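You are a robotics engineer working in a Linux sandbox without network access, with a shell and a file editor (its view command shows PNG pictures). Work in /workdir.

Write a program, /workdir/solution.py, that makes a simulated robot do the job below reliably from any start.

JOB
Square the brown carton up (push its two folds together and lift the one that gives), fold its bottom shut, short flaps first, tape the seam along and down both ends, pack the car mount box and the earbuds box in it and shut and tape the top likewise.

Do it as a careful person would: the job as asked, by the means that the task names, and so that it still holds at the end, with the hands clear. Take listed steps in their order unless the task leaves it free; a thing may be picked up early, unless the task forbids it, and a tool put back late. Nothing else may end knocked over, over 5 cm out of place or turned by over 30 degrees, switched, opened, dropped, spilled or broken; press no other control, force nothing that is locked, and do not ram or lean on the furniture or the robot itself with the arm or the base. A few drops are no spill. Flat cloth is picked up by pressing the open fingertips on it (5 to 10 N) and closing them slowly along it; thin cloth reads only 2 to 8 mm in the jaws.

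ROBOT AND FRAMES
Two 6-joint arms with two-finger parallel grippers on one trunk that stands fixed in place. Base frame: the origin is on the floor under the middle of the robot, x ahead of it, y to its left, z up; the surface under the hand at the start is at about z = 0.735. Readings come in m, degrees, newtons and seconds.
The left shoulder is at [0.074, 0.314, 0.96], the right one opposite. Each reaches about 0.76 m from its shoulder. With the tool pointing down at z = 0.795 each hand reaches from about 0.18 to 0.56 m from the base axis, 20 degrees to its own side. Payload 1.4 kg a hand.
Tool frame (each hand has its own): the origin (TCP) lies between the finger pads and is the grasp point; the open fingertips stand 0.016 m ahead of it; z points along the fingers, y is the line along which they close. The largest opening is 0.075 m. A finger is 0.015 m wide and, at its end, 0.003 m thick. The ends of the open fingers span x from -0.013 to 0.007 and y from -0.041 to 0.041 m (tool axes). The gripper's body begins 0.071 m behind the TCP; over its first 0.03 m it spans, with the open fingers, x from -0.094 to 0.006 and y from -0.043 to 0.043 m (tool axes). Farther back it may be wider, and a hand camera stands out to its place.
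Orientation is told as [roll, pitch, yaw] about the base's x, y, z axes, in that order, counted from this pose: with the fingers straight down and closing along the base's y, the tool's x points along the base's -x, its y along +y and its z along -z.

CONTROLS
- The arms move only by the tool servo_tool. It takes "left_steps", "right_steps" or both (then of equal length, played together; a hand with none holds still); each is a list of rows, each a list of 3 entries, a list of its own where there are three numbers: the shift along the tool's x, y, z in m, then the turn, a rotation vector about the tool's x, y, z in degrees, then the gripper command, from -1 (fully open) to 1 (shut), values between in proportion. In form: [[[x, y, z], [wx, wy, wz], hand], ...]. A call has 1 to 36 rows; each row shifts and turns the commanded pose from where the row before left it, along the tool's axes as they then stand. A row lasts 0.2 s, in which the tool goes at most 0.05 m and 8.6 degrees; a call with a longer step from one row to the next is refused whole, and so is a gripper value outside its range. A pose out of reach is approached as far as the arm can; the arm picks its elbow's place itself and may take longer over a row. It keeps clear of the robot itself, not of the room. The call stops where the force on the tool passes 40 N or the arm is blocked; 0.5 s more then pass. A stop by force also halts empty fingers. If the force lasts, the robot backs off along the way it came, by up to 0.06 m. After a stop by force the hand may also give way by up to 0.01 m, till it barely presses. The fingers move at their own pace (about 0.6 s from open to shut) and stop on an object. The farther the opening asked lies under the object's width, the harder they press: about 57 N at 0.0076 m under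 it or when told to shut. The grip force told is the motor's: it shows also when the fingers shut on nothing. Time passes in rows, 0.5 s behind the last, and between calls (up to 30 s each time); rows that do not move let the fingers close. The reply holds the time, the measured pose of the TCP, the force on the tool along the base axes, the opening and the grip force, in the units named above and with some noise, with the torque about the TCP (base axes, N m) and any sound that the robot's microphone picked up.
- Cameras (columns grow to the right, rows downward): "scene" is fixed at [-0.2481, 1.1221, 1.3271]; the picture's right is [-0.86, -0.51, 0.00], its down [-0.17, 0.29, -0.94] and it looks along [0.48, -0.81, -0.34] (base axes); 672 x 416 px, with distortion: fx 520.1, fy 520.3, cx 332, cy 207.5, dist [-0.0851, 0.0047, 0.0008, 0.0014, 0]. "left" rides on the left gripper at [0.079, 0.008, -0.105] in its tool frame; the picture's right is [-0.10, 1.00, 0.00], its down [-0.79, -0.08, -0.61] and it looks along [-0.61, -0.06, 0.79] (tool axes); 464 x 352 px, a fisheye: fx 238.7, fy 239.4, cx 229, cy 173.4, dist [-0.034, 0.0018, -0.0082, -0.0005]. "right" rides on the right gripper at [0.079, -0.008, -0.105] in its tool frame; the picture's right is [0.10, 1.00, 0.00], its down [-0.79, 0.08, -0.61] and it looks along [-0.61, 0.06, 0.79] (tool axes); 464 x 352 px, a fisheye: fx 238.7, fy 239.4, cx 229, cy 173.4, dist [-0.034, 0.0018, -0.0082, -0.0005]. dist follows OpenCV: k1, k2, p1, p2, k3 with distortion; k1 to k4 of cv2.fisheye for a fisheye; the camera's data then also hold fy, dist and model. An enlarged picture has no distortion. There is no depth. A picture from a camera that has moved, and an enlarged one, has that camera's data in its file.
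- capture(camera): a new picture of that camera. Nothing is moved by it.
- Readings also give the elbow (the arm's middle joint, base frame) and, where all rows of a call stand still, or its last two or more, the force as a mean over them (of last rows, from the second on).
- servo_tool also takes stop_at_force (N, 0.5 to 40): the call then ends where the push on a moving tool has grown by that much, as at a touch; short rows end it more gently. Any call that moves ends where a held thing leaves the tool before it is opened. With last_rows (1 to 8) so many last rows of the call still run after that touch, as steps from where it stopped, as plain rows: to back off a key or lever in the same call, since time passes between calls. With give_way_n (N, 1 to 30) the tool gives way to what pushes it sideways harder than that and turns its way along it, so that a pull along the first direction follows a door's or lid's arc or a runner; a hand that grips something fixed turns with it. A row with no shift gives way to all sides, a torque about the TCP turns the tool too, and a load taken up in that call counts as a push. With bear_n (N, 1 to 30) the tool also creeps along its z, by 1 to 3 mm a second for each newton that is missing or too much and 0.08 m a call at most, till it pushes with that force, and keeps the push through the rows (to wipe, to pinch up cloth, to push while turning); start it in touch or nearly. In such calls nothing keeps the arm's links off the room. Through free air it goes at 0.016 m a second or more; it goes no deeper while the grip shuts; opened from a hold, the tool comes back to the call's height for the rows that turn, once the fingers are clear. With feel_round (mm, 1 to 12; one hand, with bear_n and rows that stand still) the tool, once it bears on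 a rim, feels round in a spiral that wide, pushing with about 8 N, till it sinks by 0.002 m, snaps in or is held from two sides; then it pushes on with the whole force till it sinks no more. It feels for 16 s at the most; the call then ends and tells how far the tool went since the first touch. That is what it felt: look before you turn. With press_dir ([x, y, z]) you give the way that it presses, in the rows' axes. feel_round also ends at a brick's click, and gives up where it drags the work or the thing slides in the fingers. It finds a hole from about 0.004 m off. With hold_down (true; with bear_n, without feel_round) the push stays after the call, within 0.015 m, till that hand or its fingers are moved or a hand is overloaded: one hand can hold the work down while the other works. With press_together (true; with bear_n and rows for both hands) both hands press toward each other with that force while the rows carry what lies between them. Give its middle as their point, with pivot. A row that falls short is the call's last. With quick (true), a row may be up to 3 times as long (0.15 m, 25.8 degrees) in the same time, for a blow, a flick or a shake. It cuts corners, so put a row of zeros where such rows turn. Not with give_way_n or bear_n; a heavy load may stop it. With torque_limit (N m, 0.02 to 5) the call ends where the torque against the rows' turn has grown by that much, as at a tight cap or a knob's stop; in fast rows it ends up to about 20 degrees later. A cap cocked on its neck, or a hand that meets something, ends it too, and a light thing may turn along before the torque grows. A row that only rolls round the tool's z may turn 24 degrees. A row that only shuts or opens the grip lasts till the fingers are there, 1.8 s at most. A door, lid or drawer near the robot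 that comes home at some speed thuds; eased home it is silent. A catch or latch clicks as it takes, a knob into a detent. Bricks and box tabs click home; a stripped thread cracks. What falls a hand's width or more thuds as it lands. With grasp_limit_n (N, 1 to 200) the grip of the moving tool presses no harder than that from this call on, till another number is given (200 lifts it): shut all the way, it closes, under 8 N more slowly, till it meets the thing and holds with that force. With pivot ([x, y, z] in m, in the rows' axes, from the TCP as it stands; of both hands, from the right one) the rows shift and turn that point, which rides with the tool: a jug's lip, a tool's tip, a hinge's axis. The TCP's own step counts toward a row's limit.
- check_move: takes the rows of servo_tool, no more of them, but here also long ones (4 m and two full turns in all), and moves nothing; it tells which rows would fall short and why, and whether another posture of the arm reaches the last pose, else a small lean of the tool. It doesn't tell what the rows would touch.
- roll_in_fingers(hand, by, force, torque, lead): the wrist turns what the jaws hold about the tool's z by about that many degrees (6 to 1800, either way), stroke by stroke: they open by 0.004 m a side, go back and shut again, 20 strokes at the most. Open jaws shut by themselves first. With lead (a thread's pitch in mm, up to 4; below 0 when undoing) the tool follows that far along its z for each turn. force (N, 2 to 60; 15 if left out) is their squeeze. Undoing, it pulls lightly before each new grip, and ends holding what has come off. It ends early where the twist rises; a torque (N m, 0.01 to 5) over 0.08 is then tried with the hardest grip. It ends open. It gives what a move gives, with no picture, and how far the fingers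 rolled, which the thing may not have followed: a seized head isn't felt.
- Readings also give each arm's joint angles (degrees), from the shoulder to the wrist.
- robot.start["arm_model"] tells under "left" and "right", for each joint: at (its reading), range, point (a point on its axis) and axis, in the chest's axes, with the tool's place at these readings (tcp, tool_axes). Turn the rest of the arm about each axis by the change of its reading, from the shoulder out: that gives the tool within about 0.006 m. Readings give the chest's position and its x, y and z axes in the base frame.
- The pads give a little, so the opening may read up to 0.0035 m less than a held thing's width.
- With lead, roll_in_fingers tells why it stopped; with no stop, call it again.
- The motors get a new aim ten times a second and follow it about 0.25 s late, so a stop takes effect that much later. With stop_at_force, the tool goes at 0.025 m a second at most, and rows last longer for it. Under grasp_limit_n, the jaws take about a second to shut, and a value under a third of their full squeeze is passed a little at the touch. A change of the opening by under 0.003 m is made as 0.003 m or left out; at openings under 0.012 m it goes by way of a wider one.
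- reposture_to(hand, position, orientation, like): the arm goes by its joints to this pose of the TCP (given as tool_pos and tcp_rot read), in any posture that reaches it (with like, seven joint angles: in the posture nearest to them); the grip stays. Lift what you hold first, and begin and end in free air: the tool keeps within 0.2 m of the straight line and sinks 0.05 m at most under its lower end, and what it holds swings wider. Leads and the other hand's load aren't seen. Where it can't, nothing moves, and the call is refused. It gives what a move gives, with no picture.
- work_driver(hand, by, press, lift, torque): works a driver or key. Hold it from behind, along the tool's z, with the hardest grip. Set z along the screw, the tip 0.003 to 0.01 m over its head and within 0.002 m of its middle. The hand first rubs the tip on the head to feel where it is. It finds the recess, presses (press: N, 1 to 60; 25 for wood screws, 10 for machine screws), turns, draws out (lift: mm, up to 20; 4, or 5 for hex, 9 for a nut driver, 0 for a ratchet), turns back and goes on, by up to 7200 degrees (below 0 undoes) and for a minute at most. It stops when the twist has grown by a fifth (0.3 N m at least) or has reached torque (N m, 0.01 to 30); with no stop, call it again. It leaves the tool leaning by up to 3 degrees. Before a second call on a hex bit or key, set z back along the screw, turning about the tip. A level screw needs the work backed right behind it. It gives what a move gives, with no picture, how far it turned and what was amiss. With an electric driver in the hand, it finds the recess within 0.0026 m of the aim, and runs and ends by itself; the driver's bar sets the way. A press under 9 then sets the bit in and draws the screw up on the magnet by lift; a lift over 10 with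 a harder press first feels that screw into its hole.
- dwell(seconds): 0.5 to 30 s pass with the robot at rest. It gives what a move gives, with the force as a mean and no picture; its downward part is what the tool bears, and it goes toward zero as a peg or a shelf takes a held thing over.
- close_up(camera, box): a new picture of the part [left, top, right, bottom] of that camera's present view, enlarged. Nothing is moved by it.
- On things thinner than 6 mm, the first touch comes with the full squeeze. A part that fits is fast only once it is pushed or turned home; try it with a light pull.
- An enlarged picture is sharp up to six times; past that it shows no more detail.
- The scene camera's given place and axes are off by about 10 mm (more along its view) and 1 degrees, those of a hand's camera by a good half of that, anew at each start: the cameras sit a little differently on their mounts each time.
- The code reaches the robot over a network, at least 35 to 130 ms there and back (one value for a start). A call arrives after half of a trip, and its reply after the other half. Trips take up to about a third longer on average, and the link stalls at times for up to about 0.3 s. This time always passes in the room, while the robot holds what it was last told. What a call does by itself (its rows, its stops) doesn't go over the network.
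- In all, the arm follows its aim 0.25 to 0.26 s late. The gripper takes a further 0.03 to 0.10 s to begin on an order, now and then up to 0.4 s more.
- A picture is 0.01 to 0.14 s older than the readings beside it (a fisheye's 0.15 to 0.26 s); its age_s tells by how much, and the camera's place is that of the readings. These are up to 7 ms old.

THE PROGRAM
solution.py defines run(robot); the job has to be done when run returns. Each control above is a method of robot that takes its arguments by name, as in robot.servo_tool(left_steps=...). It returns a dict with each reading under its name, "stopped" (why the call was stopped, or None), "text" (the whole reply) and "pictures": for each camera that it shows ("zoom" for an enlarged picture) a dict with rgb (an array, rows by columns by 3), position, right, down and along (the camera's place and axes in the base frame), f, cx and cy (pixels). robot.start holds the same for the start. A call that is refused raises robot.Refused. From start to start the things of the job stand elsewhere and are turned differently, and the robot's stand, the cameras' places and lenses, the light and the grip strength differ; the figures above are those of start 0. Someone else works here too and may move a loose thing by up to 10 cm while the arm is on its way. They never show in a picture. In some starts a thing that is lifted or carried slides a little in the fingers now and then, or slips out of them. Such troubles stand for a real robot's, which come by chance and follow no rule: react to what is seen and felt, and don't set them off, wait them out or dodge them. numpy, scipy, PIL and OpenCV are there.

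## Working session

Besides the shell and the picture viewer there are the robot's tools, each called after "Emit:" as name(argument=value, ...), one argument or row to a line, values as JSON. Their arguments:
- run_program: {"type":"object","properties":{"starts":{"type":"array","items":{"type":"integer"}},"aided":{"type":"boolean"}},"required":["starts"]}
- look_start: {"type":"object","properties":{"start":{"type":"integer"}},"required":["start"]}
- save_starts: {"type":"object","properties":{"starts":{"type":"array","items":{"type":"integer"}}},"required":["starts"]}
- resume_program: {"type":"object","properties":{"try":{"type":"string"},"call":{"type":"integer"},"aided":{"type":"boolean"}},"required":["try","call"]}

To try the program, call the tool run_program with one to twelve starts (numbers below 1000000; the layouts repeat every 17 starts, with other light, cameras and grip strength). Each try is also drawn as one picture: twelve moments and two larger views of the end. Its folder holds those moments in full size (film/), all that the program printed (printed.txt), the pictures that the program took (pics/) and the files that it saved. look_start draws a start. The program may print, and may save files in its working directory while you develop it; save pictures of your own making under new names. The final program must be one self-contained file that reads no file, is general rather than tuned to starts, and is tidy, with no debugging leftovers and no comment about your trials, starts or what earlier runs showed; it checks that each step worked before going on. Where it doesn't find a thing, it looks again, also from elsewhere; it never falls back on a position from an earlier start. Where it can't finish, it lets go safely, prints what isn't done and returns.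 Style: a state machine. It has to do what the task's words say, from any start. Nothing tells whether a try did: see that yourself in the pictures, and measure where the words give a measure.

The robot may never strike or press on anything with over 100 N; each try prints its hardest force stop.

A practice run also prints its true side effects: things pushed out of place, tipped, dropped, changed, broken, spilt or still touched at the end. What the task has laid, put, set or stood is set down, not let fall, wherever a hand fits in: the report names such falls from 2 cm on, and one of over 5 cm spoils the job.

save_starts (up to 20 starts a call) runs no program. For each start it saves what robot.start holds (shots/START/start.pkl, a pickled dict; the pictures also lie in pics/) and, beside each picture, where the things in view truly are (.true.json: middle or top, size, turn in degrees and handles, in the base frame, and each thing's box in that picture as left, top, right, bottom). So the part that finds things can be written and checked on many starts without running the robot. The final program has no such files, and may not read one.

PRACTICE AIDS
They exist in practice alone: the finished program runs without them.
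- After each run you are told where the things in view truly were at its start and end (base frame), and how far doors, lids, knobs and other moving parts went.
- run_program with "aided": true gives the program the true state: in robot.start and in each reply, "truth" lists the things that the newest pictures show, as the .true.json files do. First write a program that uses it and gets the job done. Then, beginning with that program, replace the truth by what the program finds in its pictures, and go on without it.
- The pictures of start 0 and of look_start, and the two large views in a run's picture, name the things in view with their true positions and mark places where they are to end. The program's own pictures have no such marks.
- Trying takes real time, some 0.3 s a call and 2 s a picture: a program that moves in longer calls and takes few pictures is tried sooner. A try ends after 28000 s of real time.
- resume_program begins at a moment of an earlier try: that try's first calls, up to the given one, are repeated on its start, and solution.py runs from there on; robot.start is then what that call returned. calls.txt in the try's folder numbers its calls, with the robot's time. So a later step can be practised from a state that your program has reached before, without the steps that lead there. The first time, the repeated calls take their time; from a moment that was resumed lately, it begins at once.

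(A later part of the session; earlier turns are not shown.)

```bash
cd /workdir && sed -n 420,936p p/40_job.py
```

```text
        def squeeze(reach, force, lean=40):
            push = unit(reach) * force
            return {left: finger(left, stop, level(push) * .8 - UP * 3, lean), right: finger(right, stop + reach, -push)}

        def span():
            return norm(left.pose()[0] - right.pose()[0])

        first = diagonal(carton.shear)
        beside = {arm: level(carton.centre - (first / 2 - u * off) * arm.side) + UP * BOARD_TOP
                  for arm, off in ((left, .018), (right, .026))}
        self.body.fly({arm: finger(arm, p + UP * (.075 + first[2])) for arm, p in beside.items()})
        self.body.move({arm: finger(arm, p + UP * .02) for arm, p in beside.items()})
        self.body.move({arm: finger(arm, p - UP * .002, -UP * 3) for arm, p in beside.items()}, .03)
        stop, start = left.pose()[0] - UP * .002, right.pose()[0] + UP * max(0, first[2] - .016)
        self.body.move({left: finger(left, stop, -u * 2 - UP * 3),
                        right: [finger(right, start + UP * .002), finger(right, start + UP * .002 + u * .04, u)]}, .04)
        start = vec(*right.pose()[0][:2], start[2])
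        self.body.move({right: [finger(right, start, u * force - UP * 3 * (first[2] < .016)) for force in (1, 4)]}, .04)
        stop, shut = vec(*left.pose()[0][:2], stop[2]), span()
        for force in (6, 7.5, 9, 11, 13, 15.5, 18, 21):
            tilt = max(min(force * 2.5 - 9, 15), atan2(first[2], -first @ u))
            self.body.move(squeeze((UP * sin(tilt) - u * cos(tilt)) * shut, force), .05)
            if span() < shut - .012 - force * .0006:
                break
        else:
            self.body.move(in_turn(*[squeeze(unit(first) * shut, force) for force in (7, 0)]), .05)
            raise Trouble('the carton does not open')
        self.body.move(in_turn(*[squeeze(diagonal(shear), force, lean) for shear, force, lean in (
            (50, 9, 40), (70, 7, 40), (90, 6, 44), (105, 5, 51), (120, 5, 58)) if shear > carton.shear + 15]), .07)
        self.body.wait(10)
        self.body.move(in_turn(squeeze(diagonal(100), 2, 58), squeeze(diagonal(80) * 1.07, 0, 58)), .08)
        self.body.move({left: Goal(stop + u * .08 + UP * .14, rpy(-40, -10, yaw)),
                        right: finger(right, stop + diagonal(75) + UP * .09)})
        x, y, _ = stop - u * .005 + diagonal(70) / 2
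        self.carton = carton._replace(x=x, y=y, shear=70)
        return 'ease_creases'

    def ease_creases(self):
        """Leans the walls far over for a while, so that they spring back to square."""
        carton = self.find_carton(*[self.carton._replace(shear=shear) for shear in (80, 65, 50)])
        u, arm = carton.left, self.right
        floor = carton.centre - WIDTH / 2 * (UP * sin(carton.shear) - u * cos(carton.shear))

        def finger(angle, force, lift=0):
            p = floor - u * (.03 + WIDTH * cos(angle)) + UP * (WIDTH * sin(angle) + CARD + lift)
            return Goal(p, rpy(15, -12, carton.yaw + 90), SHUT, -UP * force)

        self.body.fly({self.left: self.left.posture(REST), arm: finger(carton.shear, 0, .05)})
        self.body.move({arm: [finger(carton.shear, 0), finger(carton.shear, 4), finger(100, 4.5),
                              finger(117, 4.5), finger(137, 6)]}, .06)
        self.body.wait(15)
        self.body.move({arm: [finger(115, 1.5), finger(100, 0), finger(90, 0, .015)]}, .04)
        self.body.move({arm: finger(90, 0, .07)})
        x, y, _ = floor
        carton = self.find_carton(*[carton._replace(x=x, y=y, shear=shear) for shear in (90, 75, 55)])
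        if carton.shear < 85:
            raise Trouble('the carton does not stay square')
        return 'tip_up'

    def tip_up(self):
        """Pinches the upper flap on the robot's side and stands the carton on its other end."""
        carton, arm = self.carton, self.right
        shut = carton.near == FOLDED
        depth, hang, foot, aside = ((HEIGHT / 2 + CARD, 60, self.bench[0] - .06, .005) if shut else
                                    (HEIGHT / 2 + FLAP, 50, self.bench[0] - .09, self.bench[1] - .035))

        def pinch(tilt, edge, bend, lift, grip, swing=40, short=0):
            """`edge` is where the lower edge of the other end stands."""
            axes = turn(UP * (carton.yaw + 90) * (1 - tilt / 90)) @ turn(Y * tilt)
            centre = vec(edge, carton.y if tilt < 46 else aside - short * (not shut), BOARD_TOP + lift) + turn(Y * tilt) @ vec(-depth, 0, .078)
            way, normal = axes @ vec(-cos(bend), 0, -sin(bend)), axes @ vec(-sin(bend), 0, cos(bend))
            return Goal(centre + axes @ vec(-.051, 0, .0765) + way * .048,
                        frame(-way * cos(swing) + axes[:, 1] * sin(swing), y=-normal), grip, at=ZERO)

        edge = carton.x + depth
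        hold = pinch(0, edge, -22, -.004, OPEN, 30)
        behind = hold._replace(p=hold.p - hold.R[:, 2] * .06)
        self.body.fly({self.left: self.left.posture(REST), arm: raised(behind, .05)})
        self.body.move({arm: raised(behind, -.02)})
        self.body.move({arm: [raised(hold, -.012), hold]}, .075)
        self.body.grip(arm, SHUT, 5)
        self.body.move({arm: [pinch(20, edge - .025, -18, -.005, SHUT), pinch(45, foot + .08, -15, .004, SHUT),
                              pinch(hang, foot, -15, .006, SHUT, short=.02), pinch(hang, foot, -15, -.018, SHUT, short=.02),
                              pinch(72, foot, -5, -.016, SHUT)]}, .07)
        self.body.grip(arm, .45, 3)
        upright = pinch(92, foot, 12, -.005, .45)
        self.body.move({arm: [pinch(82, foot, 5, -.005, .45), upright]}, .05)
        self.body.grip(arm, OPEN, 3)
        self.body.move({arm: upright._replace(p=upright.p - upright.R[:, 2] * .08 + UP * .01, grip=OPEN)})
        standing = Carton(self.bench[0], aside + .025, -90, 94, True, UNFOLDED, carton.near)
        if not self.find_carton(standing, carton).standing:
            raise Trouble('the carton did not come to stand')
        return 'pack' if shut else 'true_up'

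    def true_up(self):
        """In standing up, the carton goes out of square. The left hand pinches the near flap while
        the right one pushes the right end till it is square again."""
        carton, left, right = self.aligned(), self.left, self.right

        def side(shear):
            """From the near wall to the far one."""
            return WIDTH * (carton.left * cos(shear) + carton.away * sin(shear))

        def finger(shear, off, force=0):
            p = near - carton.left * (HALF_LENGTH + off) + side(shear) * .78 + UP * .05
            return Goal(p, carton.leaning(right, 35, 20), SHUT, carton.left * force)

        near = carton.top - side(carton.shear) / 2
        pinch = Goal(near + carton.left * .025 + UP * .052, carton.leaning(left, 30), OPEN, at=ZERO)
        clear = {left: backed(pinch, .065), right: raised(finger(carton.shear, .035), .05)}
        self.body.fly(clear)
        self.body.reach({left: pinch, right: finger(carton.shear, .03)})
        self.body.grip(left, SHUT, 5)
        self.body.move({right: [finger(carton.shear, .004), finger(87, .004, 1.5), finger(carton.shear, .03)]}, .04)
        self.body.grip(left, OPEN)
        self.body.move(clear)
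        if self.find_carton(carton._replace(shear=89)).shear > 94:
            raise Trouble('the standing carton does not stay square')
        return 'fold_short_flaps'

    # ------------------------------------------------------------ states: shutting an opening

    def fold_short_flaps(self):
        """Presses them far down into the carton, so that they spring back to level."""
        carton = self.aligned()

        def hinge(arm):
            return carton.left * arm.side * .112 - UP * .004, carton.left * arm.side

        def finger(arm, fold, moment=0, off=.006):
            """Coming out again, the hands keep further apart."""
            radius, spread = (.045, 5) if fold and not moment else (.05, 0)
            p, normal = carton.on_flap(*hinge(arm), fold, radius, off)
            inward = np.interp(fold, (0, 60, 110, 128, 143), (35, 30, 24, 22, 19)) + spread
            return Goal(p, carton.leaning(arm, inward, np.interp(fold, (0, 110), (15, 10))), SHUT, -normal * moment / radius)

        def folds():
            return [carton.fold_at(*hinge(arm), arm.pose()[0]) for arm in self.arms]

        self.body.fly({arm: raised(finger(arm, 0, off=.035), .06) for arm in self.arms})
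        self.body.move({arm: finger(arm, 0, off=.035) for arm in self.arms})
        self.body.move({arm: [finger(arm, 0)] + [finger(arm, fold, .35) for fold in (20, 45, 70, 90)]
                        for arm in self.arms}, .06)
        if min(folds()) > 60:
            self.body.move({arm: [finger(arm, fold, .35) for fold in (110, 128, 143)] for arm in self.arms}, .06)
            self.body.wait(10)
        deepest = min(folds())
        self.body.move({arm: [finger(arm, fold, off=off) for fold, off in ((135, .006), (110, .01), (85, .02), (60, .04))
                              if fold < deepest] + [raised(finger(arm, 0, off=.02), .06)] for arm in self.arms}, .12)
        if deepest < 135:
            raise Trouble('the short flaps do not go down')
        self.find_carton(carton._replace(near=SHORT_IN, shear=92))
        return 'fold_long_flaps'

    def fold_long_flaps(self):
        """The right hand draws the far flap down while the left one braces the carton, and then
        holds the carton by that flap while the left one pushes the near flap down."""
        carton, left, right = self.aligned(), self.left, self.right

        def hinge(arm):
            return -carton.away * arm.side * .0765, -carton.away * arm.side

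        def finger(arm, fold, force=0, off=.005):
            p, normal = carton.on_flap(*hinge(arm), fold, np.interp(fold, (0, 36, 72, 90), (.059, .061, .052, .056)), off)
            forward = np.interp(fold, (0, 90), (22, 4) if arm is right else (-10, 0))
            return Goal(p + carton.left * arm.side * .022, carton.leaning(arm, 45, forward), SHUT, -normal * force)

        def brace(push, off=.004):
            p = carton.on_flap(*hinge(left), 0, -.008, off)[0]
            return Goal(p - carton.left * .03, carton.leaning(left, 38, 32), SHUT, -level(push))

        def anchor(push):
            return Goal(pinned, carton.leaning(right, 36), SHUT, -UP * 8.5 - level(push) * .75)

        def fold(arm, other, hold):
            def stage(*flap):
                return {arm: finger(arm, *flap), other: hold(finger(arm, *flap).push)}

            self.body.move(stage(first[arm], 1), .06)
            self.body.insist([stage(angle, force * min(1, (angle - first[arm]) / 18)) for angle, force in (
                (18, 6), (36, 6), (54, 6.5), (72, 7.5), (90, 10)) if angle > first[arm]], .05)
            miss = arm.pose()[0] - finger(arm, 90).p
            return -.02 < miss[2] < .008 and norm(miss) < .035

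        first = {right: carton.near[0], left: carton.near[2]}
        self.body.fly({left: raised(brace(ZERO, .045), .1), right: raised(finger(right, first[right], off=.035), .04)})
        self.body.reach({left: brace(ZERO, .025), right: finger(right, first[right], off=.03)})
        away = [brace(ZERO, .03), raised(brace(ZERO, .045), .1)]
        if fold(right, left, brace):
            pinned = right.pose()[0]
            self.body.move({left: [brace(ZERO, .03), finger(left, 0, off=.035), finger(left, first[left], off=.03)],
                            right: anchor(ZERO)})
            if fold(left, right, anchor):
                self.body.wait(8)
            away = [finger(left, 70, off=.01), raised(finger(left, 50, off=.035), .05)]
        self.body.move({left: away, right: [finger(right, 70, off=.01), raised(finger(right, 50, off=.035), .05)]}, .1)
        if min(self.find_long_flaps()) < 30:
            raise Trouble('the long flaps do not go down')
        return 'tape' if self.gun_home is not None else 'turn_gun'

    def find_long_flaps(self):
        folds = itertools.product((53, 32, 5), (97,), (53, 32, 5), (97,))
        return self.find_carton(*[self.carton._replace(near=near) for near in folds]).near[::2]

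    def turn_gun(self):
        """The gun can only be taken the wrong way round where it lies, so it is first laid down turned."""
        self.move_gun(GUN_REST)
        return 'tape'

    def holding(self, lift, force, opening):
        """The left hand's open fingers on the two long flaps."""
        carton = self.carton
        return Goal(carton.top + carton.left * .05 + UP * (.004 + lift), carton.leaning(self.left, 38), gap(opening),
                    -UP * force)

    def tape(self):
        """Runs a strip up the right end and along the seam, while the left hand holds the flaps down."""
        carton, (left, right) = self.aligned(), self.arms
        self.body.fly({left: backed(self.holding(.06, 0, .07), .04)})
        self.body.move({left: [self.holding(.05, 0, .07), self.holding(.03, 0, .07), self.holding(.015, 6, .06),
                               self.holding(0, 15, .045)]}, .07)
        if left.pose()[0][2] > carton.top[2] + .016:
            raise Trouble('the long flaps do not lie down')
        self.find_carton(carton._replace(near=FOLDED), arms=[right])
        self.rest(right)
        self.pick_gun(1, 25)
        self.body.move({right: raised(self.resting(right, self.places[GUN]), .1)})
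        self.run_strip()
        self.lay_gun_down()
        self.find_carton(self.carton, self.carton._replace(near=SPRUNG))
        if not self.strip_shows():
            raise Trouble('the tape has not stuck')
        return self.after_taping()

    def after_taping(self):
        self.ends_taped += 1
        if self.ends_taped % 2:
            return 'spin'
        return 'return_gun' if self.packed else 'turn_over'

    def gun_upright(self, p, lean, push=ZERO):
        """The goal with the roller at p; the lean is the handle's, toward the left."""
        u = self.carton.left
        return self.carried(self.right, p, frame(cross(UP, u), x=-UP * cos(lean) - u * sin(lean)), push, ROLLER)

    def gun_aloft(self):
        return self.gun_upright(vec(.44, -.27, .93), -45)

    def run_strip(self):
        left, right = self.arms
        carton, r = self.carton, ROLLER_RADIUS
        corner = carton.top + UP * CARD / 2 - carton.left * HALF_LENGTH
        axes, fix = np.stack([carton.left, UP, carton.away], 1), vec(0, 0, 0)

        def roll(along, up, lean, press=(0, 0), speed=.06, slack=.03):
            """One move of the roller, counted from the corner. What it is off by, where it does not
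            press, is taken out in the next. Gives where it has got to."""
            aim, free = vec(along, up, 0), vec(*press, 0) == 0
            goal = self.gun_upright(corner + axes @ (aim + fix * free), lean, axes[:, :2] @ press)
            self.body.move({right: goal}, speed)
            reached = (right.pose(goal.at)[0] - corner) @ axes
            fix[:] = np.clip(fix + .6 * (aim - reached), -.025, .025) * free
            if norm(aim - reached) > slack:
                raise Trouble('the roller has left its way')
            return reached

        self.body.fly({right: self.gun_aloft()})
        self.check_hold(right)
        roll(-.05, -.045, -42, speed=.15)
        roll(-.025, -.048, -42)
        self.body.sounds = ''
        for up in (-.048, -.031, -.015, -.002):
            roll(-r, up, -42, (4.5, 0), slack=.05)
        if not any(roll(-.008, r + .004, -38, (1, 0))[1] > r - .002 for _ in range(4)):
            raise Trouble('the roller does not get over the edge')
        if not any(roll(.008, r + .002, -27)[0] > .004 for _ in range(4)):
            raise Trouble('the roller does not get over the edge')
        roll(.016, r, -20, (0, -3))
        for along in (.04, .068, .095):
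            roll(along, r, -15, (0, -6))
        self.body.move({left: [self.holding(0, 0, .045), self.holding(.06, 0, .045)]}, .1)
        self.body.fly({left: left.posture((-20, 5, 100, 70, 90, 0))})
        for along in (.13, .17, .2, .22):
            roll(along, r, -15, (0, -6.5))
        unrolled = 'rip' in self.body.sounds
        roll(.222, r, -20, (0, -1))
        for along, up, lean in ((.25, r, -30), (.275, .016, -38), (.3, .028, -46), (.325, .028, -48), (.345, .01, -52)):
            if unrolled and 'snap' not in self.body.sounds:
                roll(along, up, lean, (0, -1), slack=.08)
        self.body.move({right: [self.gun_upright(corner + axes @ (along, .08, 0), -35) for along in (.27, 0)]}, .2)
        self.body.move({right: self.gun_aloft()}, .2)

    def lay_gun_down(self):
        self.body.fly({self.right: raised(self.resting(self.right, GUN_REST), .1)})
        self.put(self.right, GUN_REST)
        self.rest(self.right)

    def spin(self):
        """Turns the carton end for end."""
        self.bring_round(MIDDLE + (0, 0, 180))
        self.carton = self.carton._replace(yaw=self.carton.yaw - 180)
        return 'tape'

    def aligned(self, place=MIDDLE):
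        """The standing carton, brought back to this place if it has strayed."""
        if (abs(place - self.carton[:3]) > (.038, .068, 14)).any():
            self.bring_round(place)
        return self.carton

    def bring_round(self, place):
        """Turns the carton bit by bit, and shifts it as it turns, till it has this x, y and yaw."""
        for _ in range(9):
            x, y, to_go = place - self.carton[:3]
            if abs(x) < .028 and abs(y) < .05 and abs(to_go) < 7:
                return
            self.twist(np.clip(to_go, -62, 62) if abs(to_go) >= 7 else -40, vec(x, y, 0))
        raise Trouble('the carton does not turn round')

    def twist(self, angle, shift):
        """Two fingertips on opposite walls turn the standing carton, and shift it as far as that allows."""
        carton, sense, choices = self.carton, np.sign(angle), []
        for wall in range(4):
            out = turn(UP * 90 * wall) @ carton.away
            depth, lever = (HALF_LENGTH, .04) if wall % 2 else (HALF_WIDTH, .07)
            spot = out * depth + cross(UP, out) * sense * lever
            room = 137 - (atan2(spot[1], spot[0] * sense) - 25) % 360       # for the arms to stay side by side
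            if room > 15:
                stages, end = self.pegs(sense * min(abs(angle), room), shift, spot + UP * FLAP * (carton.near[wall] < 20), out, lever)
                choices.append((min(-2, *(arm.ease(stage[arm]) for stage in stages for arm in self.arms)), room, stages, end))
        _, _, (before, *stages, after), end = max(choices, key=lambda choice: choice[:2])
        self.body.fly({arm: raised(goal, .055) for arm, goal in before.items()})
        self.body.reach(before)
        self.body.move(in_turn(*stages), .06)
        self.body.move({arm: [goal, raised(goal, .055)] for arm, goal in after.items()})
        self.find_carton(end)

    def pegs(self, angle, shift, spot, out, lever):
        """The stages of a twist with the left fingertip at this spot of a wall's rim, and the carton after it."""
        def stage(k, off=0):
            turned = turn(UP * angle * k / 8)
            return {arm: arm.against(middles[k] + UP * spot[2] + turned @ level(spot + out * off) * arm.side,
                                     turned @ out * arm.side, 0 if off else 1) for arm in self.arms}

        carton = self.carton
        middles, most = [carton.top], abs(angle) * lever * .0012
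        for share in np.linspace(0, 1, 9)[1:]:
            way = turn(UP * angle * share) @ out
            middles.append(middles[-1] + way * np.clip(way @ (carton.top + shift - middles[-1]), -most, most))
        return [stage(0, .018), *map(stage, range(9)), stage(8, .018)], Carton(*middles[-1][:2], carton.yaw + angle, *carton[3:])

    # ------------------------------------------------------------ states: turning over and packing

    def turn_over(self):
        """Two fingertips on the end walls make an axle, on which the carton swings onto its side.
        They only hold there with the hands nearly level."""
        carton = self.aligned()
        lying = Carton(self.bench[0] + .025, .02, -90, 90, False, FOLDED, UNFOLDED)
        axle = carton.centre - carton.away * .046 + UP * .002

        def clamp(arm, slant, p, stance, force=7, off=.004):
            inward = -stance.left * arm.side
            axes = frame(inward * cos(slant) + stance.away * sin(slant) - UP * .2, x=stance.away - UP * .5)
            return Goal(p - inward * (HALF_LENGTH + off), axes, SHUT, inward * force)

        def rolled(tilt, lift=0):
            return vec(lying.x - .127, lying.y, BOARD_TOP + lift) + turn(Y * tilt) @ vec(-.125, 0, .129), lying

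        def go(*stages, speed=.04):
            self.body.move({arm: [clamp(arm, slants[arm], *stage) for stage in stages] for arm in self.arms}, speed)

        slants = {arm: max(range(14, 34, 3), key=lambda slant: arm.ease(
            clamp(arm, slant, axle, carton, 0, .025), clamp(arm, slant, *rolled(60)))) for arm in self.arms}
        self.body.fly({arm: clamp(arm, slants[arm], axle + UP * .1, carton, 0, .03) for arm in self.arms})
        self.body.reach({arm: clamp(arm, slants[arm], axle, carton, 0, .025) for arm in self.arms})
        go((axle, carton, 0), (axle, carton), (axle + vec(.02, 0, .035), carton), (axle + vec(.025, 0, .06), carton))
        go(rolled(60, .01), rolled(70), rolled(80, -.002), rolled(90, -.005), (*rolled(90, -.005), 0))
        go((*rolled(90), 0, .025), (*rolled(90, .12), 0, .035), speed=.15)
        if self.find_carton(lying, carton).standing:
            raise Trouble('the carton did not tip over')
        return 'tip_up'

    def pack(self):
        """Sets the next box down across the middle of the carton, clear of the short flaps' swing."""
        arm, name = self.left, list(BOXES)[len(self.packed)]
        back, pitch, offset = PACKING[name]
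        self.aligned(MIDDLE + (-.02, .05, 0))
        self.rest(*self.arms)
        self.park(name)
        self.pick(arm, name, lambda place: self.box_holds(name, place, back, pitch))
        floor, (p, R) = self.load_top(), arm.pose()

        def inside(foot, tilt, offset=offset):
            carton = self.carton
            return self.carried(arm, level(carton.centre + carton.away * offset) + UP * foot,
                                turn(-carton.left * tilt) @ frame(UP, x=carton.away * -np.sign(self.held[arm].axes[0, 0])))

        self.body.move({arm: Goal(p + UP * .1, R)})
        self.body.fly({arm: inside(.97, 16 + pitch)._replace(p=vec(.36, .25, .97))})
        self.check_hold(arm)
        self.body.reach({arm: inside(.97, 16 + pitch, 0)})
        self.views = [self.check_hold(arm)]
        quality, carton = self.match([self.carton], NEAR)
        if quality < .55 or not alike(vec(*carton[:3]), self.carton[:3], .03, 10):
            raise Trouble('the carton is not under the box')
        self.carton = carton
        self.body.reach({arm: [inside(.96, 15 + pitch, .006), inside(.9, 8 + pitch, .004)]}, .1)
        self.body.reach({arm: [inside(.85, 5 + pitch / 2), inside(floor + .035, 1)]}, .1)
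        self.let_go(arm, inside(floor, 0))
        self.body.move({arm: [Goal(level(carton.centre - carton.away * .034) + UP * height, rpy(0, -tilt, carton.yaw + 90), gap(.07))
                              for height, tilt in ((.86, 0), (.96, 14))]})
        packed = self.holds(name)
        self.find_carton()
        if not packed:
            raise Trouble(f'the {name} is not in the carton')
        return self.after_packing(name)

    def after_packing(self, name):
        self.packed.append(name)
        self.rest(self.left)
        return 'pack' if len(self.packed) < len(BOXES) else 'fold_short_flaps'

    def return_gun(self):
        self.move_gun(self.gun_home)
        return None

    # ------------------------------------------------------------ the machine

    def lift_clear(self, arm):
        """Eases the hand's push, and draws it back and up."""
        here = Goal(*arm.pose(), SHUT if self.held[arm] else min(arm.grip, gap(.012)))
        self.body.move({arm: here}, .05)
        back = backed(here, 0 if self.held[arm] else .045)
        self.body.move({arm: [back, arm.above(back, np.clip(.98 - back.p[2], .02, .22))]}, .1)

    def free_hands(self):
        """Puts down what the hands hold, and brings them to rest."""
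        for arm in self.arms:
            if self.held[arm]:
                name = self.held[arm].name
                place = GUN_REST if name == GUN else self.places[name]
                self.body.fly({arm: arm.above(self.resting(arm, place), .2 if name in BOXES else .1)})
                self.put(arm, place)
        self.body.fly({arm: arm.posture(REST, OPEN) for arm in self.arms})
        for arm in self.arms:
            self.body.anchor(arm)

    def make_safe(self):
        """Whether the hands could be emptied."""
        for _ in range(3):
            for arm in self.arms:
                self.attempt(self.lift_clear, arm)
            if not self.attempt(self.free_hands):
                break
        return not any(self.held.values())

    def take_stock(self, state):
        """Looks how things stand after a step has failed, and names the state that suits that."""
        known = self.carton
        if state in ('survey', 'make_room', 'turn_gun', 'return_gun'):
            return state
        if state in ('place_flat', 'square', 'ease_creases', 'tip_up', 'true_up') and not self.ends_taped:
            carton = self.find_carton(known, *[known._replace(standing=standing, shear=shear) for standing, shear in (
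                (False, 2), (False, 30), (False, 60), (False, 90), (True, 94), (True, 110))])
            return ('true_up' if carton.standing else 'place_flat' if carton.shear < 12 else
                    'square' if carton.shear < 45 else 'ease_creases' if carton.shear < 85 else 'tip_up')
        if state in ('turn_over', 'tip_up'):
            carton = self.find_carton(known, *[Carton(*known[:4], *stance) for stance in (
                (True, FOLDED, UNFOLDED), (False, FOLDED, UNFOLDED), (True, UNFOLDED, FOLDED))])
            return 'tip_up' if not carton.standing else 'turn_over' if carton.near == FOLDED else 'pack'
        if state == 'fold_short_flaps':
            self.find_carton(*[known._replace(near=(0, one, 0, other)) for one, other in itertools.product((97, 50, 0), repeat=2)])
            return state
        if state == 'fold_long_flaps':
            return state if max(self.find_long_flaps()) > 20 else 'fold_short_flaps'
        if state == 'tape':
            if not alike(self.places[GUN], GUN_REST, .028, 18):
                self.move_gun(GUN_REST)
            self.find_carton(known._replace(near=FOLDED), known._replace(near=SPRUNG))
            return self.after_taping() if self.strip_shows() else state
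        self.find_carton()
        if state == 'pack':
            name = list(BOXES)[len(self.packed)]
            return self.after_packing(name) if self.places[name] is None and self.holds(name) else 'make_room'
        return state

    def attempt(self, step, *arguments):
        """What a step gives, or the trouble that it ran into."""
        try:
            return step(*arguments)
        except (Trouble, self.body.robot.Refused) as trouble:
            for arm in self.arms:
                if self.held[arm] and arm.opening < WIDTHS[self.held[arm].name] - .012:
                    self.lose(arm)
            return Trouble(str(trouble))

    def run(self, state='survey'):
        failures = Counter()
        while state:
            outcome = self.attempt(getattr(self, state))
            while isinstance(outcome, Trouble):
                print(f'{state}: {outcome}')
                failures[state, self.ends_taped] += 1
                if not self.make_safe() or failures[state, self.ends_taped] > 5:
                    return self.give_up(state)
                outcome = self.attempt(self.take_stock, state)
            state = outcome

    def give_up(self, state):
        if self.gun_home is not None and state != 'return_gun':
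            if isinstance(self.attempt(self.return_gun), Trouble):
                self.make_safe()
        print(f'Not done: stuck at "{state}", with {self.ends_taped} of 4 seam ends taped and '
              f'{len(self.packed)} of {len(BOXES)} boxes packed.')


def run(robot):
    Job(robot).run()
```

```bash
cd /workdir && cat p/00_base.py p/10_arm.py p/35_carton.py
```

```text
"""Squares a flat carton up, tapes its bottom, packs two boxes in it and tapes its top."""
import itertools
import re
from collections import Counter, namedtuple

import cv2
import numpy as np
from scipy import ndimage, optimize
from scipy.spatial.transform import Rotation


# ---------------------------------------------------------------- geometry (m, degrees)

def vec(*values):
    return np.array(values, float)


X, Y, UP, ZERO = vec(1, 0, 0), vec(0, 1, 0), vec(0, 0, 1), vec(0, 0, 0)
TOOL_DOWN = np.diag([-1.0, 1.0, -1.0])


def sin(angle):
    return np.sin(np.radians(angle))


def cos(angle):
    return np.cos(np.radians(angle))


def atan2(y, x):
    return np.degrees(np.arctan2(y, x))


def wrap(angle, period=360):
    return (angle + period / 2) % period - period / 2


def norm(v):
    return float(np.linalg.norm(v))


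def unit(v):
    return np.asarray(v, float) / norm(v)


def cross(a, b):
    return vec(a[1] * b[2] - a[2] * b[1], a[2] * b[0] - a[0] * b[2], a[0] * b[1] - a[1] * b[0])


def level(v):
    return v * vec(1, 1, 0)


def heading(angle):
    return vec(cos(angle), sin(angle), 0)


def turn(rotvec):
    return cv2.Rodrigues(np.radians(np.asarray(rotvec, float)))[0]


def rotvec(R):
    return np.degrees(Rotation.from_matrix(R).as_rotvec())


def rpy(roll, pitch, yaw):
    return turn(UP * yaw) @ turn(Y * pitch) @ turn(X * roll) @ TOOL_DOWN


def angles(R):
    return Rotation.from_matrix(R @ TOOL_DOWN).as_euler('xyz', degrees=True)


def frame(z, x=None, y=None):
    """Axes with the given z, and x or y as near as can be to the one given."""
    z = unit(z)
    x = unit(x - z * (x @ z)) if y is None else unit(cross(y, z))
    return np.stack([x, cross(z, x), z], 1)


# ---------------------------------------------------------------- the arms

JOINT_LOW, JOINT_HIGH = vec(-148, -88, 24, -88, 2, -118), vec(173, 118, 175, 88, 178, 118)
STIFFNESS = vec(80, 80, 80, 10, 10, 10)          # N m / rad
DEAD_BAND = vec(.25, .55, .6, .55, .53, .4)     # degrees of command that friction swallows
LOAD_FRICTION = 0.05                             # and this share of the load's deflection
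DROOP = vec(0, .28, .05, -.1, 0, 0)
TIP, WRIST = vec(0, 0, .016), vec(-.044, 0, -.1663)
OPEN, SHUT = -1.0, 1.0
HAND = vec((-.094, -.068, -.06), (-.094, .068, -.06), (.006, -.043, -.07), (.006, .043, -.07),
           (.103, -.022, -.1), (.103, .022, -.1), (.103, 0, -.132), (-.075, 0, -.2), (-.013, 0, -.2))

# A place for the point `at` of the tool, which pushes on the world with `push` when it is there.
Goal = namedtuple('Goal', 'p R grip push at', defaults=(None, ZERO, TIP))


def raised(goal, height):
    return goal._replace(p=goal.p + UP * height, push=ZERO)


def backed(goal, distance):
    """The goal drawn back along the fingers."""
    return goal._replace(p=goal.p - goal.R[:, 2] * distance, push=ZERO)


def in_turn(*stages):
    """Each arm's route through stages that hold a goal for each arm."""
    return {arm: [stage[arm] for stage in stages] for arm in stages[0]}


class Trouble(Exception):
    """A step did not come out as it should."""


def gap(width):
    """The gripper command for an opening."""
    return float(np.clip(1 - 2 * width / .075, OPEN, SHUT))


class Arm:
    """One soft arm. It plans in true joint angles and adds what load, push and friction take."""

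    def __init__(self, name, reply):
        self.name = name
        self.side = 1.0 if name == 'left' else -1.0
        self.shoulder = vec(.06, .3 * self.side, .96)
        self.offset = np.zeros(6)       # true joint angles less those read
        self.shift = ZERO               # the shoulder's true place less the one told
        self.wall = -np.inf             # its y
        self.lag = np.zeros(6)
        self.weight, self.weight_at = 0.0, ZERO
        self.grip = OPEN
        self.read(reply)
        self.resync()

    def chain(self, q):
        """The TCP's pose, and a point on each joint's axis and that axis."""
        links = ((-self.side * UP, 0, vec(.02, 0, 0)), (Y, 0, vec(0, 0, .264)),
                 (Y, -90, vec(.245, 0, .06)), (Y, -90, vec(0, 0, -.074)),
                 (self.side * X, -90, ZERO), (self.side * UP, 0, WRIST))
        p, R, points, axes = self.shoulder + self.shift, np.eye(3), [], []
        for angle, (axis, zero, link) in zip(q, links):
            points.append(p)
            axes.append(R @ axis)
            R = R @ turn(axis * (angle + zero))
            p = p + R @ link
        return p, R @ TOOL_DOWN, np.array(points), np.array(axes)

    def fk(self, q):
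        return self.chain(q)[:2]

    def ik(self, p, R):
        """Joint angles for a pose of the TCP, and the degrees left to the nearest limit."""
        wrist = p + R @ WRIST - self.shoulder - self.shift
        azimuth = atan2(wrist[1], wrist[0])
        local = turn(-UP * azimuth) @ R
        pitch = atan2(-local[0, 2], -local[2, 2])
        roll = np.degrees(np.arcsin(np.clip(local[1, 2], -1, 1)))
        rest = (turn(Y * pitch) @ turn(X * roll)).T @ local @ TOOL_DOWN
        out, up = np.hypot(*wrist[:2]) - .02 + .074 * sin(pitch), wrist[2] + .074 * cos(pitch)
        upper, fore = .264, np.hypot(.245, .06)
        stretch = (out ** 2 + up ** 2 - upper ** 2 - fore ** 2) / (2 * upper * fore)
        bend = np.degrees(np.arccos(np.clip(stretch, -1, 1)))
        q2 = atan2(out, up) - atan2(fore * sin(bend), upper + fore * cos(bend))
        q3 = bend + atan2(.06, .245)
        q = vec(-self.side * azimuth, q2, q3, wrap(pitch + 180 - q2 - q3), 90 + self.side * roll,
                self.side * atan2(rest[1, 0], rest[0, 0]))
        elbow = bend - 12 if stretch < 1 else -12 - 100 * (stretch - 1)
        return q, min((q - JOINT_LOW).min(), (JOINT_HIGH - q).min(), elbow)

    def joints(self, goal):
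        q, margin = self.ik(goal.p - goal.R @ goal.at, goal.R)
        if margin < -14:
            raise Trouble(f'the {self.name} hand does not reach {goal.p.round(2)}')
        return q

    def ease(self, *goals):
        """Degrees left to the joints' limits at the worst of the goals; less near the robot's stand
        and near the wall on its right."""
        margins = []
        for goal in goals:
            p = goal.p - goal.R @ goal.at
            x, _, z = np.maximum(p + HAND @ goal.R.T - (.15, 0, .87), 0).T
            to_wall = (p + goal.R @ WRIST)[1] - .09 - self.wall
            margins += [self.ik(p, goal.R)[1], np.hypot(x, z).min() * 600 - 10, to_wall * 600]
        return min(margins)

    def posture(self, q, grip=None):
        return Goal(*self.fk(np.array(q, float)), grip, at=ZERO)

    def pointing(self, p, grip=SHUT, push=ZERO, at=TIP):
        """A goal for a fingertip, with the hand leaning as it comes naturally so far from the shoulder."""
        x, y, _ = p - self.shoulder
        return Goal(p, rpy(0, -np.clip((np.hypot(x, y) - .26) * 135, 10, 43 + 100 * np.clip(p[2] - .75, 0, .07)), atan2(y, x)), grip, push, at)

    def above(self, goal, height):
        """The goal raised as nearly so high as the arm can, with the hand tilted if need be."""
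        return max((raised(goal, height * share)._replace(R=turn(-Y * tilt) @ goal.R)
                    for share in (1, .6, .3) for tilt in (0, 12, 24)), key=lambda high: min(self.ease(high), 0))

    def against(self, rim, out, force=0, depth=.025):
        """A goal for the shut fingers to push on a wall from outside, `depth` below this point of its rim."""
        x, y, z = rim - self.shoulder
        R = rpy(0, -max(20, 25 + (np.hypot(x, y) - .5) * 210 + z * 100), atan2(y, x))
        overhang = depth * max(0, out @ R[:, 2] / -R[2, 2])
        return Goal(rim + out * (.004 + overhang) - UP * depth, R, SHUT, -out * force)

    def deflection(self, q, force, at):
        """Degrees by which each joint's command must lead for the point `at` to exert a force."""
        p, R, points, axes = self.chain(q)
        return np.degrees(np.cross(axes, p + R @ at - points) @ force / STIFFNESS)

    def told_joints(self, p, R):
        """The joint readings that go with a pose as the robot tells it."""
        return self.ik(p + self.shift, R)[0]

    def calibrate(self, offset, shift):
        self.q = self.q + offset - self.offset
        self.offset, self.shift = offset, shift

    def read(self, reply):
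        self.read_pose = np.array(reply[self.name + '_tool_pos']), rpy(*reply[self.name + '_tcp_rot'])
        self.read_joints = self.told_joints(*self.read_pose)
        self.opening = reply[self.name + '_opening']
        self.force = np.array(reply[self.name + '_wrist_force'])

    def pose(self, at=TIP):
        """Where the point `at` of the tool has got to, and the tool's axes."""
        p, R = self.fk(self.read_joints + self.offset)
        return p + R @ at, R

    def resync(self):
        """After a stop the robot's commanded pose is the measured one."""
        self.command = self.read_pose
        self.q = self.read_joints + self.offset
        self.lead = np.zeros(6)

    def row(self, q, lead, grip):
        """The servo row to the joint angles q, with `lead` more for a push."""
        self.lag = np.clip(self.lag + (q + lead - self.q - self.lead) / .4, -1, 1)
        self.q, self.lead, self.grip = q, lead, grip
        bent = lead + self.deflection(q, UP * self.weight, self.weight_at)
        aim = q - self.offset - DROOP + bent
        band = DEAD_BAND + LOAD_FRICTION * abs(bent)
        band[1] += .9 * max(0, sin(q[1]))
        aim += self.lag * band
        p, R = self.fk(np.clip(aim, JOINT_LOW + 1.5, JOINT_HIGH - 1.5))
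        p0, R0 = self.command
        shift, spin = R0.T @ (p - self.shift - p0), rotvec(R0.T @ R)
        share = 1 / max(1, norm(shift) / .049, norm(spin) / 8.4)
        self.command = p0 + R0 @ shift * share, R0 @ turn(spin * share)
        return [(shift * share).tolist(), (spin * share).tolist(), float(grip)]

    def leg(self, q0, goal, shares, by_joints):
        """Joint angles along a straight line to the goal, in space or in the joints."""
        if by_joints:
            q1 = self.joints(goal)
            return [q0 + (q1 - q0) * s for s in shares]
        p, R = self.fk(q0)
        p, spin = p + R @ goal.at, rotvec(R.T @ goal.R)
        return [self.joints(goal._replace(p=p + (goal.p - p) * s, R=R @ turn(spin * s)))
                for s in shares]

    def duration(self, q0, lead0, goal, by_joints, speed):
        """Rows that a leg takes at a speed in m/s."""
        poses = [self.fk(q) for q in self.leg(q0, goal, np.linspace(0, 1, 5), by_joints)]
        far = sum(norm(b[0] + b[1] @ goal.at - a[0] - a[1] @ goal.at) for a, b in zip(poses, poses[1:]))
        tcp = sum(norm(b[0] - a[0]) for a, b in zip(poses, poses[1:]))
        spin = sum(norm(rotvec(a[1].T @ b[1])) for a, b in zip(poses, poses[1:]))
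        lead = self.deflection(self.joints(goal), goal.push, goal.at)
        return int(np.ceil(max(1, far / speed / .2, tcp / .04, spin / min(7.5, 3 + speed * 40),
                               abs(lead - lead0).max() / 3.5)))


class Body:
    """Both arms, moved together through lists of goals."""

    def __init__(self, robot):
        self.robot = robot
        self.left, self.right = self.arms = Arm('left', robot.start), Arm('right', robot.start)
        self.time, self.sounds = 0.0, ''

    def note(self, reply):
        self.time = reply.get('time_s', self.time)
        self.sounds += str(reply.get('heard', ''))
        for arm in self.arms:
            if arm.name + '_tool_pos' in reply:
                arm.read(reply)
        return reply

    def play(self, plans, **options):
        """Runs each arm's list of (joints, lead, grip) points."""
        for first in range(0, len(next(iter(plans.values()))), 36):
            steps = {arm: [(arm.row(*point), arm.command) for point in plan[first:first + 36]]
                     for arm, plan in plans.items()}
            reply = self.note(self.robot.servo_tool(
                **{arm.name + '_steps': [row for row, _ in rows] for arm, rows in steps.items()}, **options))
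            if reply['stopped']:
                for arm in self.arms:
                    arm.resync()
                raise Trouble(reply['stopped'])
            short = re.search(r'hand out of reach.*?row (\d+)', reply['text'])
            if short:       # that row was the last for both arms
                for arm, rows in steps.items():
                    arm.resync()
                    arm.command = rows[int(short[1]) - 1][1]
                raise Trouble('a pose was out of reach')

    def anchor(self, arm):
        """Makes the robot's commanded pose the one that is on record here."""
        p, R = arm.command
        self.note(self.robot.reposture_to(hand=arm.name, position=p.tolist(), orientation=angles(R).tolist(),
                                          like=np.insert(arm.told_joints(p, R), 2, 0).tolist()))

    def move(self, routes, speed=.15, by_joints=False, **options):
        """routes: for each arm a goal or a list of them; the arms pass their goals in step."""
        routes = {arm: [route] if isinstance(route, Goal) else route for arm, route in routes.items()}
        plans = {arm: [(arm.q, arm.lead, arm.grip)] for arm in routes}
        for k in range(max(map(len, routes.values()))):
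            goals = {arm: route[min(k, len(route) - 1)] for arm, route in routes.items()}
            count = max(arm.duration(*plans[arm][-1][:2], goal, by_joints, speed)
                        for arm, goal in goals.items())
            shares = np.arange(1, count + 1) / count
            for arm, goal in goals.items():
                q0, lead0, grip = plans[arm][-1]
                path = arm.leg(q0, goal, shares, by_joints)
                lead = arm.deflection(path[-1], goal.push, goal.at)
                grip = grip if goal.grip is None else goal.grip
                plans[arm] += [(q, lead0 + (lead - lead0) * s, grip) for q, s in zip(path, shares)]
        self.play({arm: plan[1:] for arm, plan in plans.items()}, **options)

    def fly(self, routes):
        self.move(routes, .25, by_joints=True)

    def reach(self, routes, speed=.15, by_joints=False):
        """A move in which nothing should be in the way."""
        self.move(routes, speed, by_joints)
        for arm in routes:
            p, R = arm.fk(arm.q)
            if norm(arm.pose()[0] - p - R @ TIP) > .016:
                raise Trouble(f'the {arm.name} hand is held up')

    def insist(self, stages, speed):
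        """Goes through stages of goals, and at each pushes harder, level, where the hands fall short."""
        extra = {arm: ZERO for arm in stages[0]}
        for goals in stages:
            for _ in range(3):
                self.move({arm: goal._replace(push=goal.push + extra[arm]) for arm, goal in goals.items()}, speed)
                misses = {arm: level(goal.p - arm.pose(goal.at)[0]) for arm, goal in goals.items()}
                misses = {arm: miss * (miss @ goals[arm].push >= 0) for arm, miss in misses.items()}
                extra = {arm: np.clip(extra[arm] + 150 * miss, -6, 6) for arm, miss in misses.items()}
                if max(map(norm, misses.values())) < .008:
                    break

    def grip(self, arm, grip, rows=4, **options):
        self.play({arm: [(arm.q, arm.lead, grip)] * rows}, **options)

    def wait(self, seconds):
        self.note(self.robot.dwell(seconds=seconds))


# ---------------------------------------------------------------- what is known of the carton

UNFOLDED, SHORT_IN, SPRUNG, FOLDED = (0, 0, 0, 0), (0, 97, 0, 97), (53, 97, 53, 97), (90, 97, 90, 97)
HALF_LENGTH, HALF_WIDTH = LENGTH / 2 + CARD, WIDTH / 2 + CARD


class Carton(namedtuple('Carton', 'x y yaw shear standing near far')):
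    """Its yaw is that of the long walls, toward the right. The near opening faces up when the
    carton stands, and away from the robot when it lies; near and far hold their flaps' folds."""

    @property
    def centre(self):
        if self.standing:
            return vec(self.x, self.y, BOARD_TOP + HEIGHT / 2 + (FLAP if self.far == UNFOLDED else CARD))
        return vec(self.x, self.y, BOARD_TOP + CARD + WIDTH / 2 * sin(self.shear))

    @property
    def top(self):
        """The middle of the standing carton's upper opening."""
        return self.centre + UP * HEIGHT / 2

    @property
    def left(self):
        return -heading(self.yaw)

    @property
    def away(self):
        return cross(self.left, UP)

    def blocks(self):
        axes = turn(UP * self.yaw) @ turn(X * 90 * self.standing)
        return carton_blocks(self.centre, axes, self.shear, self.near, self.far)

    def distance(self, points):
        """How near the points come to the standing carton and its flaps."""
        along, across, up = ((points - self.top) @ vec(self.left, self.away, UP).T).T
        beyond = np.c_[abs(along) - HALF_LENGTH, abs(across) - HALF_WIDTH, up - FLAP * cos(self.near[0])]
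        return np.linalg.norm(np.maximum(beyond, 0), axis=1).min()

    def leaning(self, arm, inward, forward=0):
        """Axes for a hand that leans in over its end of the carton, its camera outside."""
        out = self.left * arm.side
        return turn(-self.left * forward) @ frame(-out * sin(inward) - UP * cos(inward), x=out)

    def on_flap(self, hinge, out, fold, radius, off):
        """A point `off` outside a flap at the upper opening, and the flap's outward normal."""
        normal = out * cos(fold) + UP * sin(fold)
        return self.top + hinge + radius * (UP * cos(fold) - out * sin(fold)) + off * normal, normal

    def fold_at(self, hinge, out, point):
        """The fold of a flap that passes through this point."""
        way = point - self.top - hinge
        return wrap(atan2(-way @ out, way[2]) - 60) + 60
```

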